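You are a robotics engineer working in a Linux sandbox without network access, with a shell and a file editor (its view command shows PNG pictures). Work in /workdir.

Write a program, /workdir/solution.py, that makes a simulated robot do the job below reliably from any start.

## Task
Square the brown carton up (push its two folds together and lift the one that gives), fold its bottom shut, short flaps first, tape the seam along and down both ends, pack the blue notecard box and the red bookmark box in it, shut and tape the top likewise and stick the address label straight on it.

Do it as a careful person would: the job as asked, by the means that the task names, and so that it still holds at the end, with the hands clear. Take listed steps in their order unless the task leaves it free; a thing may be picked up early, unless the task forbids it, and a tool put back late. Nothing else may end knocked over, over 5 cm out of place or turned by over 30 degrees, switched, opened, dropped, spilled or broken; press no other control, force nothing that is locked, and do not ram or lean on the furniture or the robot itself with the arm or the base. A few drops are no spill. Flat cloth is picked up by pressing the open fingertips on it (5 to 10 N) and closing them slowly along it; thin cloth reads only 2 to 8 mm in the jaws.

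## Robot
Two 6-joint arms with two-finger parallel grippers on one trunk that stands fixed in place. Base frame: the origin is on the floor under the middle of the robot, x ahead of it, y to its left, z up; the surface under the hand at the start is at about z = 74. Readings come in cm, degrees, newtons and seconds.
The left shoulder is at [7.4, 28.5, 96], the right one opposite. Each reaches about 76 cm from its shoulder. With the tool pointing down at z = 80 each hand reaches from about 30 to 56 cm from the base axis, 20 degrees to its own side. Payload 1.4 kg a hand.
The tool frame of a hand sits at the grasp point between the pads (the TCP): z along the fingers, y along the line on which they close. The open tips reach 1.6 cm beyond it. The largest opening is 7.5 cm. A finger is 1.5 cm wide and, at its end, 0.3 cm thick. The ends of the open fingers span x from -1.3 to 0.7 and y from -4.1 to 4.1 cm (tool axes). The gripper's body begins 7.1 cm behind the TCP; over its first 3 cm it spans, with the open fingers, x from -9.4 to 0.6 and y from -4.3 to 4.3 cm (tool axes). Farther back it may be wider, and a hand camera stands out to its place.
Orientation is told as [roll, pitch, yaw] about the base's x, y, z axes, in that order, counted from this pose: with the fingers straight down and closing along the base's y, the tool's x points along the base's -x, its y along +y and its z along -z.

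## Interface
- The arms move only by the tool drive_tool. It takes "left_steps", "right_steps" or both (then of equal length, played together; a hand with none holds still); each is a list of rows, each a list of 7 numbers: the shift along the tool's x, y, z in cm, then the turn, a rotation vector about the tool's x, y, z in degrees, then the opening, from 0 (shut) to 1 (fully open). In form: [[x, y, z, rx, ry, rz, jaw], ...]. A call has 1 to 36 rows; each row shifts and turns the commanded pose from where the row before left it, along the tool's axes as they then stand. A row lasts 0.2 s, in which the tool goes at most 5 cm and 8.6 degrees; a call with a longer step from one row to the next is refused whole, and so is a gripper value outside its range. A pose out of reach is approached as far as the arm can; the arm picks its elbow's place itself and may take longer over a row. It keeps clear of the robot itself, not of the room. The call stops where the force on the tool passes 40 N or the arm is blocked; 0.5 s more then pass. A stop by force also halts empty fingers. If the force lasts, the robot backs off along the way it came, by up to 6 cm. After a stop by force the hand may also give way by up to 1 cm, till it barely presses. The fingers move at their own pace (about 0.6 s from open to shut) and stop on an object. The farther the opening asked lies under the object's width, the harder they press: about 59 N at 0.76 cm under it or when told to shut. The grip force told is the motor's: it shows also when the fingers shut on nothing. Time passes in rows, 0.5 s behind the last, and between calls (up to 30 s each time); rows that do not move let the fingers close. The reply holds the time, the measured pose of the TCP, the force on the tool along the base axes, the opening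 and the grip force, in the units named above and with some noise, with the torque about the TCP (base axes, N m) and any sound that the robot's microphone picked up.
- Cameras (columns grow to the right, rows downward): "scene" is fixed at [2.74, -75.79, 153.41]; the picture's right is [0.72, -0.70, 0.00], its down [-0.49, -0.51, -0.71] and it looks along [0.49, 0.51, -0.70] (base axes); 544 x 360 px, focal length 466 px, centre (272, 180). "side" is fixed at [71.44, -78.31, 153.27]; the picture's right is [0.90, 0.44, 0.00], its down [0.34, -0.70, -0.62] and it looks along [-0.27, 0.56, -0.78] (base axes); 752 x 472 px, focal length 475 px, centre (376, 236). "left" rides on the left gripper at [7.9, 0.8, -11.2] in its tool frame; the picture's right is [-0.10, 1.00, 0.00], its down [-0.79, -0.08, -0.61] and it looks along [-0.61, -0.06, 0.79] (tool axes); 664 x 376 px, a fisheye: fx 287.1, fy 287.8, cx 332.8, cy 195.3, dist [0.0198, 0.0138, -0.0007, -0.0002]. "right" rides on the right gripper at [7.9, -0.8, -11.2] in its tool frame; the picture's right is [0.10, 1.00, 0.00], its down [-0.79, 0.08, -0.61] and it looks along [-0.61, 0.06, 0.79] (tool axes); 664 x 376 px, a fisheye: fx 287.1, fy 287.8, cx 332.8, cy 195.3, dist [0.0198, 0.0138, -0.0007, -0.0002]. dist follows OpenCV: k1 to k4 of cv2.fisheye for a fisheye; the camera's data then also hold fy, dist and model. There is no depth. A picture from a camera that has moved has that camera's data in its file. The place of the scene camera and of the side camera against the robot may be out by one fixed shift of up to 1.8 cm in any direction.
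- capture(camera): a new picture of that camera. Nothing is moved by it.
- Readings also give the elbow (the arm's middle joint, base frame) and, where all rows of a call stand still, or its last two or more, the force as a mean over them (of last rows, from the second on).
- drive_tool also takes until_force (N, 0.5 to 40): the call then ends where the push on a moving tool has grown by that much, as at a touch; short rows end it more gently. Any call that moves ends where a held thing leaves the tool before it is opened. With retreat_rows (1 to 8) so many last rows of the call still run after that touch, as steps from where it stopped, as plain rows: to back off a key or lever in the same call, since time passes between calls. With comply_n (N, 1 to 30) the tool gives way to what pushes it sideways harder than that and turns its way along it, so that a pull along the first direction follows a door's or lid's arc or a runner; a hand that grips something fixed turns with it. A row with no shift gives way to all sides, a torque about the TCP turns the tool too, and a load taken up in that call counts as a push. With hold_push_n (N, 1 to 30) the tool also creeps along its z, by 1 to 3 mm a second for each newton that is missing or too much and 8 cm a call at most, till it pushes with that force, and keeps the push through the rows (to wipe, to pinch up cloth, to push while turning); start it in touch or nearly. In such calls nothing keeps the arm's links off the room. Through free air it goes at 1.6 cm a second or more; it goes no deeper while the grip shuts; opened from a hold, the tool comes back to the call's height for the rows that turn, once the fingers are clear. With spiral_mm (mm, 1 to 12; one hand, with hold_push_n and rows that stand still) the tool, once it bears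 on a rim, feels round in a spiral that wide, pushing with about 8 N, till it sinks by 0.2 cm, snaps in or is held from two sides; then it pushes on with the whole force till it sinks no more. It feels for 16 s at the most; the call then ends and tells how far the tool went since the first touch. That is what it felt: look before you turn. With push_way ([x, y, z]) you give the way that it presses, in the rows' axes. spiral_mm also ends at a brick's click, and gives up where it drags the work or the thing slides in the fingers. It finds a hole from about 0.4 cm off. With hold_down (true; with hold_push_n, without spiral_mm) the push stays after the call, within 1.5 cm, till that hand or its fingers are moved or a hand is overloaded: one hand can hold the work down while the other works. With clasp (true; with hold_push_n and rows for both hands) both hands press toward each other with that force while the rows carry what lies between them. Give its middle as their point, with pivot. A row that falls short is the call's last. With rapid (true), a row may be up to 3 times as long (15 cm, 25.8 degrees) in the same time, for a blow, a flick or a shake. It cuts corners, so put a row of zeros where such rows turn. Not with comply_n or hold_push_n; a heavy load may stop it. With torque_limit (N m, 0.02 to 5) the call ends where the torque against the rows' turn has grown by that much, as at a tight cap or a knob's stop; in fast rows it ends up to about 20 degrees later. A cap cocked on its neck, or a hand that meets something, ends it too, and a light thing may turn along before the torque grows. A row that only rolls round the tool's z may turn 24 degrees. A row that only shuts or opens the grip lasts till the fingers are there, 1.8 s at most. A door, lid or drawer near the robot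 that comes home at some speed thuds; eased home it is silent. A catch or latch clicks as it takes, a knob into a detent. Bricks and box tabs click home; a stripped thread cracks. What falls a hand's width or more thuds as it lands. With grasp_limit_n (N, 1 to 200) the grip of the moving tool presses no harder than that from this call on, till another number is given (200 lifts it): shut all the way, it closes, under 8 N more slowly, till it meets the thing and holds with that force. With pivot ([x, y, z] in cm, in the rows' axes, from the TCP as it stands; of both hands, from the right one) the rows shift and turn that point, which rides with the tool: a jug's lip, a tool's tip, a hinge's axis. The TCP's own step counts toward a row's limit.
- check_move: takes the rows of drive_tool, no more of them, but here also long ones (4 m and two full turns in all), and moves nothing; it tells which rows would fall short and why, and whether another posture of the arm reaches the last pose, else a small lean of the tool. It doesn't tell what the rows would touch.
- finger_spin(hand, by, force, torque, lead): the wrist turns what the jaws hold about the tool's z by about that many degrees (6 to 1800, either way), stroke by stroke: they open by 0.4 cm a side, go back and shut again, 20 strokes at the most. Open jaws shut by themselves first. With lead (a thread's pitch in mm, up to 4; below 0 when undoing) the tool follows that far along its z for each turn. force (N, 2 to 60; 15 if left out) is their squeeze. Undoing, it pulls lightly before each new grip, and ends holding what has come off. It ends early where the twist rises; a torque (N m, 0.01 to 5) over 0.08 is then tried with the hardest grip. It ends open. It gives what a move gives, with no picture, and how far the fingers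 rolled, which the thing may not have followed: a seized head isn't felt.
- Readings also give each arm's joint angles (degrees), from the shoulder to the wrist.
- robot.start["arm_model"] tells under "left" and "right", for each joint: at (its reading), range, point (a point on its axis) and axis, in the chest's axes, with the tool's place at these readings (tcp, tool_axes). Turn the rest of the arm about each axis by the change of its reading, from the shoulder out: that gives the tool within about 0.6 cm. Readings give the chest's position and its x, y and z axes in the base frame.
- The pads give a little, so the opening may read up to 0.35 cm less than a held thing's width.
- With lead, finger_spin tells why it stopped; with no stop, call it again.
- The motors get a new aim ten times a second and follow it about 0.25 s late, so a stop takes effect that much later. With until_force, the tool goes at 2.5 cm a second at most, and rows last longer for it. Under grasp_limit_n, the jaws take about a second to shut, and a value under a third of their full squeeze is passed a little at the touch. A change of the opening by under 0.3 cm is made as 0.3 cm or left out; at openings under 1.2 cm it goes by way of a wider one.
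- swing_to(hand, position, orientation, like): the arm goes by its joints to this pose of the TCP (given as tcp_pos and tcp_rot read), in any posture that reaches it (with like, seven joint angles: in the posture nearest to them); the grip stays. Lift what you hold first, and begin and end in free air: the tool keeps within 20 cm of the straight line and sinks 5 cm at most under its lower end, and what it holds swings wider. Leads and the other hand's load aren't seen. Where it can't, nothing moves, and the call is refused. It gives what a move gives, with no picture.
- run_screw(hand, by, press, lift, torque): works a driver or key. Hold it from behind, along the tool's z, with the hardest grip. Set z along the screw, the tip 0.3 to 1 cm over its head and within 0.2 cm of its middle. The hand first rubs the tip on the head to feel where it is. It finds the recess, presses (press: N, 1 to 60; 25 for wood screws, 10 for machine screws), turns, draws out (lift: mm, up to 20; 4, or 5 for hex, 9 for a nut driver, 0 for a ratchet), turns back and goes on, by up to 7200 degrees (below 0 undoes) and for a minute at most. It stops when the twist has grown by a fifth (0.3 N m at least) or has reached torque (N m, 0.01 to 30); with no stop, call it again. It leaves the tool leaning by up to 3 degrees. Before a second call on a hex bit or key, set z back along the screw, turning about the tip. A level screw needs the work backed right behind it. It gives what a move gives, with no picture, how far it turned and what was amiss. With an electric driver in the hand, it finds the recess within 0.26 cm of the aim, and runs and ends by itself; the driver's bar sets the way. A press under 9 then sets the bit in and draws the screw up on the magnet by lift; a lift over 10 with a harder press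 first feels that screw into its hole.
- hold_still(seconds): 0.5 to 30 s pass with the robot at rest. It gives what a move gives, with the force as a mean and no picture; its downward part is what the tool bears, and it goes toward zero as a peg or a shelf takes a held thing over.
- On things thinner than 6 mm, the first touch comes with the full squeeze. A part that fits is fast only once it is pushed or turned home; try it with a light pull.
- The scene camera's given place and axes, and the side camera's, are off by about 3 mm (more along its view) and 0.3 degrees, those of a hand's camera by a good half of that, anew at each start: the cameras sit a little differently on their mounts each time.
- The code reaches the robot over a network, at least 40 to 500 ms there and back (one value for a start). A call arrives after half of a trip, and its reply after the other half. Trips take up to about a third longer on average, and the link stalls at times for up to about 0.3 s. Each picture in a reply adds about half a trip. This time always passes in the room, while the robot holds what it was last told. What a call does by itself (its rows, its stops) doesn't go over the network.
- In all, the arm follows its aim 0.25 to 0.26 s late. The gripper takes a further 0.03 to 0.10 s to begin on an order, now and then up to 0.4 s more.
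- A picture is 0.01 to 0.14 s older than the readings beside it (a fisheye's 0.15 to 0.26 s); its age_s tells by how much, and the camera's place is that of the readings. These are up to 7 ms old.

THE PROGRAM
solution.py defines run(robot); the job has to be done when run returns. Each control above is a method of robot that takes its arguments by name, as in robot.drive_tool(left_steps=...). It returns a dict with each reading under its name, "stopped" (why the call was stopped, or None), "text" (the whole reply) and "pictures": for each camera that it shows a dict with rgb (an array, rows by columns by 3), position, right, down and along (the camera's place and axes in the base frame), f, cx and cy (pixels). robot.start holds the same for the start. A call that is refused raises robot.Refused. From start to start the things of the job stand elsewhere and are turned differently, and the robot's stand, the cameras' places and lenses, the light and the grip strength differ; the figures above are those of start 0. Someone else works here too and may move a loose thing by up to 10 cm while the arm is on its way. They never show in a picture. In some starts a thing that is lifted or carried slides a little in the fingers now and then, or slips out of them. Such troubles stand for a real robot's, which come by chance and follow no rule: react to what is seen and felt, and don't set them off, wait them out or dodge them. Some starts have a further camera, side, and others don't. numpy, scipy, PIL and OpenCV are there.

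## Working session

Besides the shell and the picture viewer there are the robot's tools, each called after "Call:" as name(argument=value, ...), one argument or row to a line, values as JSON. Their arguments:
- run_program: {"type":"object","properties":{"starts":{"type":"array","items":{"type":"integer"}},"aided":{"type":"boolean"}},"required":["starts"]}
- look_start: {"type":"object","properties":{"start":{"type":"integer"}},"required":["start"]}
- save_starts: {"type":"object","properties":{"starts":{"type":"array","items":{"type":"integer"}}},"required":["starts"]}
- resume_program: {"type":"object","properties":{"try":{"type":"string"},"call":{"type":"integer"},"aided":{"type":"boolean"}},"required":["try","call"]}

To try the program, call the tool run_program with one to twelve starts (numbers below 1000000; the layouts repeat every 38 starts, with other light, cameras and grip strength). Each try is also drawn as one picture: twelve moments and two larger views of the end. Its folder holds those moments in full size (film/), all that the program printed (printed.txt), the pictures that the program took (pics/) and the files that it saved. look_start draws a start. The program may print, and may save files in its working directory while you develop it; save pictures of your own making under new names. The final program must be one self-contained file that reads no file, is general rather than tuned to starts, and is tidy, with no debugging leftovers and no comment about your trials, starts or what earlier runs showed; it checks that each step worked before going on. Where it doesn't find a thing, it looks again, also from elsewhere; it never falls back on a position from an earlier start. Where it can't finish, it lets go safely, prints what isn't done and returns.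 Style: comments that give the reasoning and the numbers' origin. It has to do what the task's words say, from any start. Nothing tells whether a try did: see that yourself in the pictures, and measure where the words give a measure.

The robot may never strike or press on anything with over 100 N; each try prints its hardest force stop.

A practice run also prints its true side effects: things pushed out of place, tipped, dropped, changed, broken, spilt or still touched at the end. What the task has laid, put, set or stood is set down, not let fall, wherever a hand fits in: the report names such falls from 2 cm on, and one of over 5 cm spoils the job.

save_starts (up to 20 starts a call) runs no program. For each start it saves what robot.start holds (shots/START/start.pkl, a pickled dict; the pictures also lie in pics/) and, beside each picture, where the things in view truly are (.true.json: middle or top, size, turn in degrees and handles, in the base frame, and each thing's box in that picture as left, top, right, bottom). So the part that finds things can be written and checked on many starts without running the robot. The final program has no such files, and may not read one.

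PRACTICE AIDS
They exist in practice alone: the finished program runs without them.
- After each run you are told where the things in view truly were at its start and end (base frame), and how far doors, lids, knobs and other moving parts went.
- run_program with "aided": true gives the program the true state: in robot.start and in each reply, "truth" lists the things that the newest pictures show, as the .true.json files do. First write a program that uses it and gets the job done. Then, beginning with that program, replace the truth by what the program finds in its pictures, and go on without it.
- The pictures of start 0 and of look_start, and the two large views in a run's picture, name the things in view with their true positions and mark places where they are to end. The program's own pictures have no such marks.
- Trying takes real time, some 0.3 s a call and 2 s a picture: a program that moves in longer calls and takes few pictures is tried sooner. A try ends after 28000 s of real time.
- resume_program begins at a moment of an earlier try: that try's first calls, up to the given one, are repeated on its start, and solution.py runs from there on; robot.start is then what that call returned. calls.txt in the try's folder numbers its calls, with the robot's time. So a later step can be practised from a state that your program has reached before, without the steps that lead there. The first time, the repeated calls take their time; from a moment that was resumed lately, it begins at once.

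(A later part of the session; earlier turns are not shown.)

```bash
cd /workdir; ./lg 83 | cut -c1-170 | tail -30; ./vw 83 side 10 50 -3 86 26 325
```

```text
--- 083_start8
[58.0 4.1 81.5] 106.18157097186791
#471  [58.0 4.1 81.5] -74.0 0 [81.4, 81.6] tip [40.7 -2.2 99.6] w 0 F [0.1 -0.6 -1.2]
lb18-carton@1:2.9 lJ4=-63@0:6.3
#474 astride [58.0 4.1 81.5] -74.0 0 [81.4, 81.6] tip [54.3 2.9 82.1] w 3.0 F [6.0 -2.8 -3.4]
#477 shut [58.3 4.2 82.4] -72.0 0 [81.5, 83.3] tip [54.5 2.8 83.0] w 0.02 F [8.7 -4.4 -5.5]
#480 up [58.2 4.2 82.7] -72.0 6 [81.5, 83.8] tip [54.6 3.0 83.4] w 0.02 F [2.3 -0.8 -0.9]
#482 up [58.9 4.4 84.7] -72.0 42 [81.5, 87.8] tip [56.1 3.5 87.5] w 0.02 F [1.9 -0.6 -0.7]
#484 up [59.0 4.4 89.7] -72.0 43 [86.5, 92.9] tip [56.2 3.4 92.5] w 0.02 F [0 0.3 0.2]
#486 over [42.3 -15.9 92.8] -138.0 43 [89.6, 96.0] tip [39.8 -14.0 95.6] w 0.02 F [0.2 -0.4 -0.6]
== over: call 489 t=986
#492 seen [42.3 -15.9 92.8] -138.0 43 [89.6, 96.0] tip [39.8 -14.0 95.6] w 0.02 F [0.2 -0.4 -0.6]
== seen: call 492 t=993
#493 8 [42.3 -16.0 88.9] -138.0 43 [85.7, 92.1] tip [39.9 -14.1 91.8] w 0.02 F [0.1 -0.3 -0.7]
#496 6 [42.3 -16.1 87.1] -138.0 41 [84.0, 90.2] tip [39.9 -14.0 89.8] w 0.02 F [0.4 -1.4 -1.2]
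#499 4 [42.7 -16.5 86.1] -138.0 26 [84.0, 88.3] tip [39.8 -14.1 87.9] w 0.02 F [0.3 -0.8 -1.1]
#502 3 [42.8 -16.7 85.6] -138.0 18 [84.0, 87.2] tip [39.9 -14.1 86.8] w 0.02 F [0.2 -0.3 -0.8]
```

View /workdir/v/a.png

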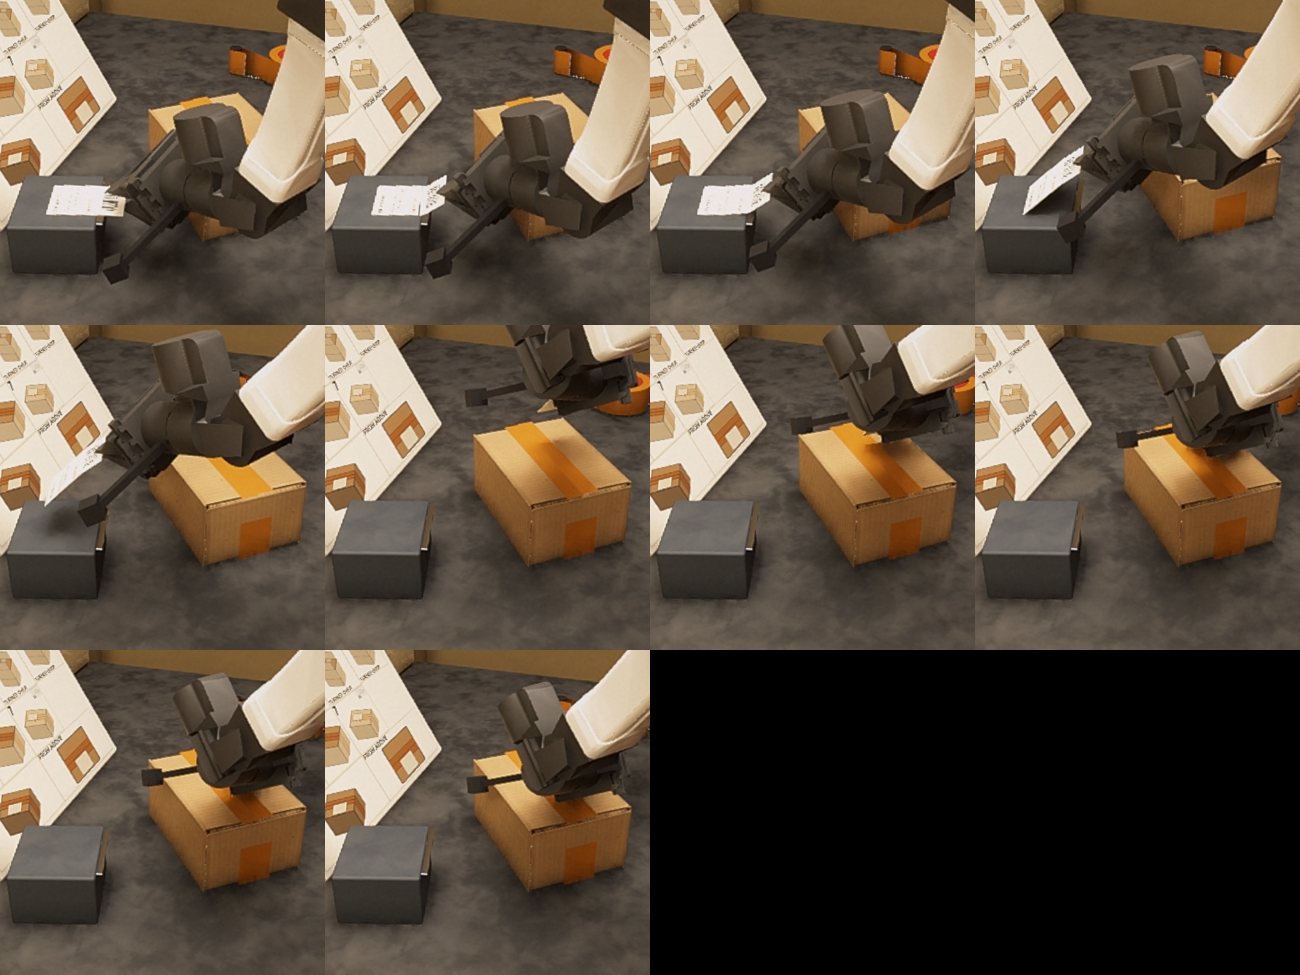

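```bash
cd /workdir && wc -l src/* dev/* && cat src/00_head.py src/10_arm.py
```

```text
    101 src/00_head.py
    365 src/10_arm.py
    200 src/20_eyes.py
    255 src/30_shapes.py
    229 src/40_room.py
    173 src/50_carry.py
    204 src/60_square.py
    209 src/65_flaps.py
    112 src/70_tape.py
     85 src/75_turn.py
     39 src/77_pack.py
     29 src/80_label.py
     39 src/90_job.py
      0 dev/__pycache__
     13 dev/build.py
   2040 dev/core.py
     13 dev/cs.py
     27 dev/data.py
     32 dev/gs.py
     14 dev/gunhist.py
    131 dev/harness.py
     15 dev/hist.py
     13 dev/lay.py
     45 dev/layouts.pkl
    358 dev/lib.py
     52 dev/mock.py
      8 dev/vv.py
   4801 totalwc: dev/__pycache__: Is a directory
```

```bash
cd /workdir && cat src/20_eyes.py src/30_shapes.py
```

```text
# ---------------------------------------------------------------- the cameras

class View:
    """A picture with its camera's place, axes (right, down, along) and lens."""

    def __init__(self, camera, picture):
        self.camera = camera
        self.rgb = picture["rgb"]
        self.place = vec(picture["position"])
        self.turn = Rotation.from_matrix(np.c_[picture["right"], picture["down"], picture["along"]]).as_matrix()
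        self.focal = vec(picture["f"], picture.get("fy", picture["f"]))
        self.middle = vec(picture["cx"], picture["cy"])
        self.bend = [*picture["dist"][::-1], 1] if picture.get("model") == "fisheye" else None
        # Pixels that show the robot itself or what it holds.
        self.hidden = np.zeros(self.rgb.shape[:2], np.uint8)
        self.joints = None
        self.table_tint, self.table_light = np.zeros(3), 4.6

    def pixels(self, points):
        p = (points - self.place) @ self.turn
        if self.bend is None:
            return self.middle + self.focal * p[..., :2] / np.maximum(p[..., 2:], 1e-3)
        across = np.linalg.norm(p[..., :2], axis=-1, keepdims=True) + 1e-9
        angle = np.arctan2(across, p[..., 2:])
        return self.middle + self.focal * p[..., :2] / across * angle * np.polyval(self.bend, angle ** 2)

    def sample(self, points):
        """The colours seen at a grid of points, and where the view of them is free."""
        at = self.pixels(points).astype(np.float32)
        colours = cv2.remap(self.rgb.astype(np.float32), at, None, cv2.INTER_LINEAR)
        free = cv2.remap(1 - self.hidden.astype(np.float32), at, None, cv2.INTER_LINEAR) > 0.99
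        rays = points - self.place
        # A fisheye's picture ends in a black rim some 62 degrees off its axis.
        return colours, free & (rays @ self.turn[:, 2] > cos(60) * np.linalg.norm(rays, axis=-1))

    def hide(self, centres, radii):
        around = np.arange(0, 360, 24)[:, None]
        for centre, radius in zip(centres, radii):
            ray = centre - self.place
            far = np.linalg.norm(ray)
            if far > radius + 0.3 and ray @ self.turn[:, 2] > 0:
                a, b, _ = axes(ray, self.turn[:, 0] + 1e-3).T
                rim = centre + (a * cos(around) + b * sin(around)) * radius / np.sqrt(1 - (radius / far) ** 2)
                cv2.fillPoly(self.hidden, [np.clip(self.pixels(rim), -3000, 3000).astype(np.int32)], 1)


class Eyes:
    """Takes pictures and puts their cameras where they truly are."""

    def __init__(self, robot, arms):
        self.robot, self.arms = robot, arms
        pictures = robot.start["pictures"]
        self.fixed = [camera for camera in ("scene", "side") if camera in pictures]
        # Each camera's place and axes, as told and as found: in its tool's frame, or else the room's.
        self.told = {}
        for camera in (*HANDS, *self.fixed):
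            view = View(camera, pictures.get(camera) or robot.capture(camera=camera)["pictures"][camera])
            tool = arms.reading(camera) if camera in HANDS else Aim(np.zeros(3), np.eye(3))
            self.told[camera] = ((view.place - tool.place) @ tool.turn, tool.turn.T @ view.turn)
        self.seat = dict(self.told)

    def take(self, camera):
        view = View(camera, self.robot.capture(camera=camera)["pictures"][camera])
        if camera in HANDS:
            place, turn = self.told[camera]
            turn = view.turn @ turn.T
            view.joints = self.arms.bent_joints(camera, Aim(view.place - turn @ place, turn))
        self.locate(view)
        for hand in HANDS:
            own = hand == camera
            joints = view.joints if own else self.arms.joints(hand, self.arms.measured(hand))
            centres, radii = self.arms.balls(hand, joints, self.arms.reading(hand).jaw)
            view.hide(centres, radii + (0.35 if own else 1.2))
        table_in(view)
        return view

    def locate(self, view):
        view.place, view.turn = self.seat[view.camera]
        if view.camera in HANDS:
            tool = Posture(self.arms.mount[view.camera], view.joints)
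            view.place, view.turn = tool.place + tool.turn @ view.place, tool.turn @ view.turn


def tint_and_light(colours):
    """Log colour split into a part that shade does not change and the brightness."""
    logs = np.log(colours + 6)
    light = logs.mean(axis=-1)
    return logs - light[..., None], light


# ---------------------------------------------------------------- calibration

# The readings of the arms are off by some degrees a joint, which puts the fingers centimetres
# from where they are believed to be. The table's mottled top serves as a target: the same spot,
# seen from many postures, has to come out at the same place.
PER_CM = 3
PLAN = np.stack(np.broadcast_arrays(*np.ix_(np.arange(14, 96, 1 / PER_CM), np.arange(-78, 54, 1 / PER_CM)),
                                    TABLE), axis=-1)
# Postures of the right arm (the left one mirrors them) in which each joint takes widely different
# angles while the camera looks at the table and the hand stays 15 cm above it.
SURVEY = vec((-25, 6, 84, 75, -18, -6), (-26, -26, 147, -3, 31, -86), (-24, -12, 130, 48, 70, -1),
             (-19, 18, 116, 65, 53, 100), (3, 24, 68, 73, -11, 67), (34, 42, 43, 69, 5, -102),
             (55, 22, 111, 61, -45, -96), (63, 21, 115, 27, -74, -61))
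MIRROR = {"left": vec(-1, 1, 1, 1, -1, -1), "right": np.ones(6)}


def table_in(view):
    """On the plan's grid: the brightness seen and where that is bare table. Notes the table's colour."""
    colours, free = view.sample(PLAN)
    rays = PLAN - view.place
    free &= -rays[..., 2] > 0.4 * np.linalg.norm(rays, axis=-1)
    tint, light = tint_and_light(colours)
    grey = free & (np.abs(tint).max(axis=-1) < 0.25) & (light > 3) & (light < 5.3)
    if grey.sum() < 300:
        return light, np.zeros_like(grey)
    view.table_tint, view.table_light = np.median(tint[grey], axis=0), np.median(light[grey])
    bare = free & (np.abs(tint - view.table_tint).max(axis=-1) < 0.1) & (np.abs(light - view.table_light) < 0.6)
    return light, cv2.erode(bare.astype(np.uint8), np.ones((5, 5), np.uint8)) > 0


def mottling(view):
    light, bare = table_in(view)
    bare = bare.astype(np.float32)
    fine, coarse = (cv2.GaussianBlur(light * bare, (0, 0), cm * PER_CM)
                    / (cv2.GaussianBlur(bare, (0, 0), cm * PER_CM) + 1e-4) for cm in (0.25, 1.2))
    return np.clip(fine - coarse, -0.07, 0.07) * bare, bare


def same_spots(first, second, reach):
    """Pairs of places on the plan at which two pictures show the same 8 cm patch of table."""
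    half, reach, pitch = 4 * PER_CM, int(reach * PER_CM), 5 * PER_CM
    size = 2 * half + 1
    shared = np.minimum(*(cv2.blur(bare, (size, size)) for _, bare in (first, second))) > 0.85
    first, second = np.pad(first[0], half), np.pad(second[0], half + reach)
    pairs = []
    for i, j in np.argwhere(shared[::pitch, ::pitch]) * pitch:
        likeness = cv2.matchTemplate(second[i:i + size + 2 * reach, j:j + size + 2 * reach],
                                     first[i:i + size, j:j + size], cv2.TM_CCOEFF_NORMED)
        a, b = np.unravel_index(likeness.argmax(), likeness.shape)
        if likeness[a, b] > 0.65 and 0 < a < 2 * reach and 0 < b < 2 * reach:
            low, top, high = np.c_[likeness[a - 1:a + 2, b], likeness[a, b - 1:b + 2]]
            peak = vec(a, b) - reach + (high - low) / (2 * (2 * top - low - high) + 1e-9)
            pairs.append((PLAN[i, j], PLAN[i, j] + np.r_[peak, 0] / PER_CM))
    return vec(pairs).reshape(-1, 2, 3)


def calibrate(eyes, views):
    """Find the arms' mounts and the cameras' seats. Returns the matches and their median error."""
    cameras = [*HANDS, *eyes.fixed]
    # Expected errors in cm and degrees. An arm: joint offsets, shoulder's place, its lean.
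    # A camera: place and turn. Each picture's joints may have some play of their own.
    spread = [[3] * 6 + [0.7] * 3 + [1] * 2] * 2 + [[0.15] * 3 + [0.2] * 3] * 2
    spread += [[1] * 3 + [0.3] * 3] * len(eyes.fixed) + [[0.08] * 6 * len(views)]
    cuts, spread = np.cumsum([len(s) for s in spread])[:-1], np.concatenate(spread)

    def placed(guess):
        parts = np.split(guess * spread, cuts)
        for hand, e in zip(HANDS, parts):
            eyes.arms.mount[hand] = Mount(BELIEVED[hand].place + e[6:9], turned([*e[9:], 0]), e[:6])
        places, turns = np.zeros((len(views), 3)), np.zeros((len(views), 3, 3))
        for camera, e in zip(cameras, parts[2:]):
            place, turn = eyes.seat[camera] = eyes.told[camera][0] + e[:3], turned(e[3:]) @ eyes.told[camera][1]
            own = [k for k, view in enumerate(views) if view.camera == camera]
            if camera in HANDS:
                tool = Posture(eyes.arms.mount[camera],
                               vec([views[k].joints for k in own]) + parts[-1].reshape(-1, 6)[own])
                place, turn = tool.place + tool.turn @ place, tool.turn @ turn
            places[own], turns[own] = place, turn
        return places, turns

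    def misses(guess):
        places, turns = placed(guess)
        directions = np.einsum("nkij,nkj->nki", turns[pairs], rays)
        stretch = (TABLE - places[pairs][..., 2]) / directions[..., 2]
        spots = places[pairs] + directions * stretch[..., None]
        # Divided by the stretch, or the fit would gain by shrinking the whole scene.
        return (spots[:, 0, :2] - spots[:, 1, :2]) / stretch.mean(axis=1)[:, None]

    def costs(guess):
        e = misses(guess) / tolerance
        return np.r_[(e / (1 + (e ** 2).sum(axis=1, keepdims=True) / 2) ** 0.4).ravel(), guess]

    guess = np.zeros(len(spread))
    for reach, tolerance in ((8, 1), (3, 0.25), (1.2, 0.07)):
        patterns = [mottling(view) for view in views]
        pairs, rays = [], []
        for i, j in combinations(range(len(views)), 2):
            spots = same_spots(patterns[i], patterns[j], reach)
            if len(spots) >= 3:
                pairs += [(i, j)] * len(spots)
                rays += [[(spot - views[k].place) @ views[k].turn for spot, k in zip(two, (i, j))]
                         for two in spots]
        if len(pairs) < 30:
            return len(pairs), np.inf
        pairs, rays = np.array(pairs), vec(rays)
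        guess = least_squares(costs, guess, max_nfev=20).x
        for view, place, turn in zip(views, *placed(guess)):
            view.place, view.turn = place, turn
    return len(pairs), np.median(np.abs(misses(guess)))

# ---------------------------------------------------------------- shapes in pictures

def above(value, edge, soft=0.04):
    return np.clip((value - edge) / (2 * soft) + 0.5, 0, 1)


def colour_classes(colours, view):
    """How well each pixel fits each material, from 0 to 1.

    The table is neutral grey, so its colour in the same picture takes out the lamp and the camera.
    The edges lie midway between the materials' log colour ratios.
    """
    tint, light = tint_and_light(colours)
    tint, light = tint - view.table_tint, light - view.table_light
    redder, yellower = tint[..., 0] - tint[..., 1], tint[..., 1] - tint[..., 2]
    red = above(redder, 0.25, 0.08) * above(0.55 * redder, yellower)
    card = above(yellower, 0.15) * above(0.62, yellower) * above(yellower, 0.9 * redder)
    roll = above(yellower, 0.45, 0.1)
    blue = above(-redder - yellower, 0.2, 0.06)
    white = above(light, 0.45, 0.1) * above(0.14, np.abs(yellower)) * above(0.3, np.abs(redder))
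    # Glare turns any material white, and the small boxes have white in their print.
    return {"card": np.maximum(card, 0.5 * white), "gun": np.max([red, roll, 0.65 * white], axis=0), "white": white,
            "blue": np.maximum(blue, 0.75 * white), "red": np.maximum(red, 0.75 * white)}


class Sight:
    """What one picture says about a thing: a cut-out around it, each pixel for it or against it."""

    def __init__(self, view, centre, radius, material, table, others=()):
        ray = centre - view.place
        far = np.linalg.norm(ray)
        slope = min(1.4, radius / np.sqrt(max(far ** 2 - radius ** 2, 1)))
        self.place, self.turn = view.place, axes(ray, view.turn[:, 0] + 1e-3)
        self.focal = min(1.3 * view.focal[0], 130 / slope)
        self.half = int(self.focal * slope)
        steps = np.arange(-self.half, self.half + 1) / self.focal
        self.rays = np.stack(np.broadcast_arrays(steps, steps[:, None], 1), axis=-1) @ self.turn.T
        self.colours, free = view.sample(self.place + self.rays)
        for other in others:
            free &= self.cover(other.parts()) == 0
        votes = 2 * colour_classes(self.colours, view)[material] - 1
        # Beyond the table the room may have any colour, so there a match proves nothing.
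        behind = self.place + self.rays * (TABLE - self.place[2]) / np.minimum(self.rays[..., 2:], -1e-3)
        votes = np.where(table.distance(behind) < 0.1, votes, np.minimum(votes, 0))
        self.votes = (votes * free).astype(np.float32)
        # A pixel's area at the thing, with the sharper picture counting for more.
        self.weight = far / self.focal

    def cover(self, parts):
        mask = np.zeros(self.rays.shape[:2], np.uint8)
        p = (np.concatenate(parts) - self.place) @ self.turn
        pixels = (16 * (self.half + self.focal * p[:, :2] / np.maximum(p[:, 2:], 1))).astype(np.int32)
        first = 0
        for part in parts:
            cv2.fillConvexPoly(mask, cv2.convexHull(pixels[first:first + len(part)]), 1, cv2.LINE_8, 4)
            first += len(part)
        return mask

    def score(self, parts):
        return self.weight * float(np.vdot(self.votes, self.cover(parts)))


def agreement(sights, parts):
    """From -1 to 1, how far the pixels inside the outline show the thing, and the share seen at all."""
    masks = [sight.cover(parts) for sight in sights]
    seen = sum(s.weight * np.abs(s.votes[m > 0]).sum() for s, m in zip(sights, masks))
    whole = sum(s.weight * m.sum() for s, m in zip(sights, masks))
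    return sum(sight.score(parts) for sight in sights) / (seen + 1), seen / (whole + 1)


def best_fit(sights, shape, spread):
    """The changes to a shape, expected to be about as large as spread, that suit the pictures best.

    An evolution strategy: try a cloud of changes, then move and reshape the cloud towards the best.
    """
    random, size = np.random.default_rng(0), len(spread)
    middle, cloud = np.zeros(size), np.eye(size)
    for _ in range(14 + 2 * size):
        tries = random.multivariate_normal(middle, cloud, 16 + 4 * size)
        scores = []
        for one in tries:
            parts = shape(one * spread).parts()
            scores.append(sum(sight.score(parts) for sight in sights) - 0.5 * one @ one)
        best = tries[np.argsort(scores)[-4 - size:]] - middle
        middle, cloud = middle + best.mean(axis=0), 0.4 * cloud + 0.6 * best.T @ best / len(best)
    return shape(middle * spread)


def block(x, y, z):
    """The corners of a block between those limits."""
    return vec([(a, b, c) for a in x for b in y for c in z])


def drum(x, y, z, radius):
    return vec([(x + radius * cos(a), y + radius * sin(a), c) for a in range(0, 360, 20) for c in z])


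@dataclass
class Thing:
    """A rigid thing: its outline as convex parts, and the box around it, in its own frame."""
    name: str
    material: str
    size: np.ndarray
    outline: list
    place: np.ndarray = field(default_factory=lambda: np.zeros(3))
    turn: np.ndarray = field(default_factory=lambda: np.eye(3))

    def parts(self):
        return [self.place + part @ self.turn.T for part in self.outline]

    def box(self):
        return Box(self.place, self.turn, self.size / 2)

    def slid(self, change):
        return replace(self, place=self.place + (*change[:2], 0), turn=turned(Z * change[2]) @ self.turn)

    @property
    def yaw(self):
        return heading(self.turn[:, 0])


def brick(name, material, size, height=None):
    size = vec(size)
    return Thing(name, material, size, [block(*np.outer(size, (-0.5, 0.5)))],
                 Z * (TABLE + (height or size[2] / 2)))


def plan_votes(views, material, height, table):
    """On a 1 cm grid at that height: how far the pictures agree that the material is there."""
    grid = PLAN[::PER_CM, ::PER_CM] * (1, 1, 0) + Z * height
    total, count = np.zeros(grid.shape[:2]), np.zeros(grid.shape[:2])
    for view in views:
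        colours, free = view.sample(grid)
        rays = grid - view.place
        weight = free * np.maximum(-rays[..., 2] / np.linalg.norm(rays, axis=-1) - 0.3, 0)
        total += weight * (2 * colour_classes(colours, view)[material] - 1)
        count += weight
    votes = (total / (count + 0.05)).astype(np.float32)
    return grid, np.where(table.distance(PLAN[::PER_CM, ::PER_CM]) < 0.1, votes, np.minimum(votes, 0))


def search_plan(views, thing, table, others=()):
    """The place and turn, to about 1 cm and 5 degrees, at which the thing's plan fits best."""
    grid, votes = plan_votes(views, thing.material, thing.place[2], table)
    for other in others:
        for part in other.parts():
            corners = np.round(part[:, 1::-1] - grid[0, 0, 1::-1]).astype(np.int32)
            cv2.fillConvexPoly(votes, cv2.convexHull(corners), -0.5)
    half = int(max(np.linalg.norm(part[:, :2] - thing.place[:2], axis=1).max() for part in thing.parts())) + 3
    best = (-np.inf, None)
    for yaw in range(0, 360, 6):
        inside = np.zeros((2 * half + 1,) * 2, np.uint8)
        for part in thing.slid((0, 0, yaw)).parts():
            corners = np.round(part[:, 1::-1] - thing.place[1::-1] + half).astype(np.int32)
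            cv2.fillConvexPoly(inside, cv2.convexHull(corners), 1)
        # The rim around it must not be of the same colour, or any larger patch would do.
        rim = cv2.dilate(inside, np.ones((5, 5), np.uint8)) - inside
        fit = cv2.filter2D(votes, -1, inside / inside.sum() - 0.5 * rim / rim.sum(),
                           borderType=cv2.BORDER_CONSTANT)
        at = np.unravel_index(fit.argmax(), fit.shape)
        if fit[at] > best[0]:
            best = (fit[at], thing.slid((*(grid[at] - thing.place)[:2], yaw)))
    return best[1]


# ---------------------------------------------------------------- the things of the job

# Sizes are those of the things themselves. The carton: between the middles of its walls.
LENGTH, WIDTH, HEIGHT, CARD = 21.0, 14.4, 9.6, 0.35
# Per wall (two short, two long): its flaps' creases from mid-height, their length and width.
CREASE, FLAP, FLAP_WIDTH = vec(4.4, 4.4, 4.8, 4.8), vec(7.2, 7.2, 7.4, 7.4), vec(13.4, 13.4, 20.4, 20.4)


@dataclass
class Carton:
    """The axes run along the long walls, across them, and through the tube to its upper end.

    Walls and flaps are counted: short at +x, short at -x, long at +y, long at -y.
    A flap is at 0 degrees in line with its wall and at 90 when shut.
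    """
    place: np.ndarray
    turn: np.ndarray
    corner: float = 90.0
    upper: np.ndarray = field(default_factory=lambda: np.zeros(4))
    lower: np.ndarray = field(default_factory=lambda: np.zeros(4))
    name = "carton"
    material = "card"

    def walls(self):
        """Each wall's middle, the direction along it and its inward normal."""
        d, n, _ = self.turn.T
        short, out = n * sin(self.corner) - d * cos(self.corner), d * sin(self.corner) + n * cos(self.corner)
        middles = self.place + vec(d * LENGTH, -d * LENGTH, short * WIDTH, -short * WIDTH) / 2
        return middles, vec(short, short, d, d), vec(-out, out, -n, n)

    def parts(self):
        middles, along, inward = self.walls()
        u = self.turn[:, 2]
        plates = [(middles, along * vec(WIDTH, WIDTH, LENGTH, LENGTH)[:, None], CREASE[:, None] * 2 * u, inward)]
        for end, angles in ((u, self.upper[:, None]), (-u, self.lower[:, None])):
            reach = (end * cos(angles) + inward * sin(angles)) * FLAP[:, None]
            plates.append((middles + CREASE[:, None] * end + reach / 2, along * FLAP_WIDTH[:, None], reach,
                           inward * cos(angles) - end * sin(angles)))
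        signs = block((-0.5, 0.5), (-0.5, 0.5), (-CARD / 2, CARD / 2))
        return [part for centres, *edges in plates for part in centres[:, None] + signs @ np.stack(edges, axis=1)]

    def hinge(self, k):
        """The middle of an upper flap's crease, and the way in which it folds."""
        middles, _, inward = self.walls()
        return middles[k] + CREASE[k] * self.turn[:, 2], inward[k]

    def box(self):
        corners = (np.concatenate(self.parts()) - self.place) @ self.turn
        low, high = corners.min(axis=0), corners.max(axis=0)
        return Box(self.place + self.turn @ (low + high) / 2, self.turn, (high - low) / 2)

    def slid(self, change):
        return replace(self, place=self.place + (*change[:2], 0), turn=turned(Z * change[2]) @ self.turn)

    def bent(self, change):
        """Slid, with its corner angle changed, and the upper flaps if the change goes on."""
        corner = self.corner + change[3]
        rise = self.turn[2, 1] * WIDTH / 2 * (sin(corner) - sin(self.corner))
        return replace(self, place=self.place + rise * Z, corner=corner,
                       upper=self.upper + (change[4:] if len(change) > 4 else 0)).slid(change)

    @property
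    def yaw(self):
        return heading(self.turn[:, 0])


def lying_carton(place, yaw, corner):
    """The tube on one of its long walls."""
    d = level(yaw)
    return Carton(vec(*place[:2], TABLE + CARD / 2 + WIDTH / 2 * sin(corner)), np.c_[d, Z, np.cross(d, Z)], corner)


def standing_carton(place, yaw, on_flaps):
    """The tube on end: on its open flaps, or on its shut bottom."""
    if on_flaps:
        return Carton(vec(*place[:2], TABLE + CREASE[2] + FLAP[2]), turned(Z * yaw))
    return Carton(vec(*place[:2], TABLE + CREASE[2] + CARD / 2), turned(Z * yaw), lower=SHUT)


SHUT = np.full(4, 90.0)
# Two layers of card with a little air between them.
FLAT = 3.5
GOODS = (brick("blue notecard box", "blue", (5.4, 9.6, 3.2)), brick("red bookmark box", "red", (4.6, 12, 2.6)))
LABEL = brick("label", "white", (6.4, 9.6, 0.02), height=7.5)
FEEDER = brick("label feeder", None, (12, 11.8, 7.5))
# The leaflet leans back on a stand; its white lower margin is what is looked for.
LEAFLET_FOOT = brick("leaflet", "white", (1.5, 42, 1.5))
GUN = Thing("tape gun", "gun", vec(30.7, 12.5, 5.8),
            [drum(3.75, 0.85, (-2.35, 2.45), 5.4), block((-15.25, -3), (-2.8, -0.6), (-1.75, 1.75))], Z * (TABLE + 2.9))
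```

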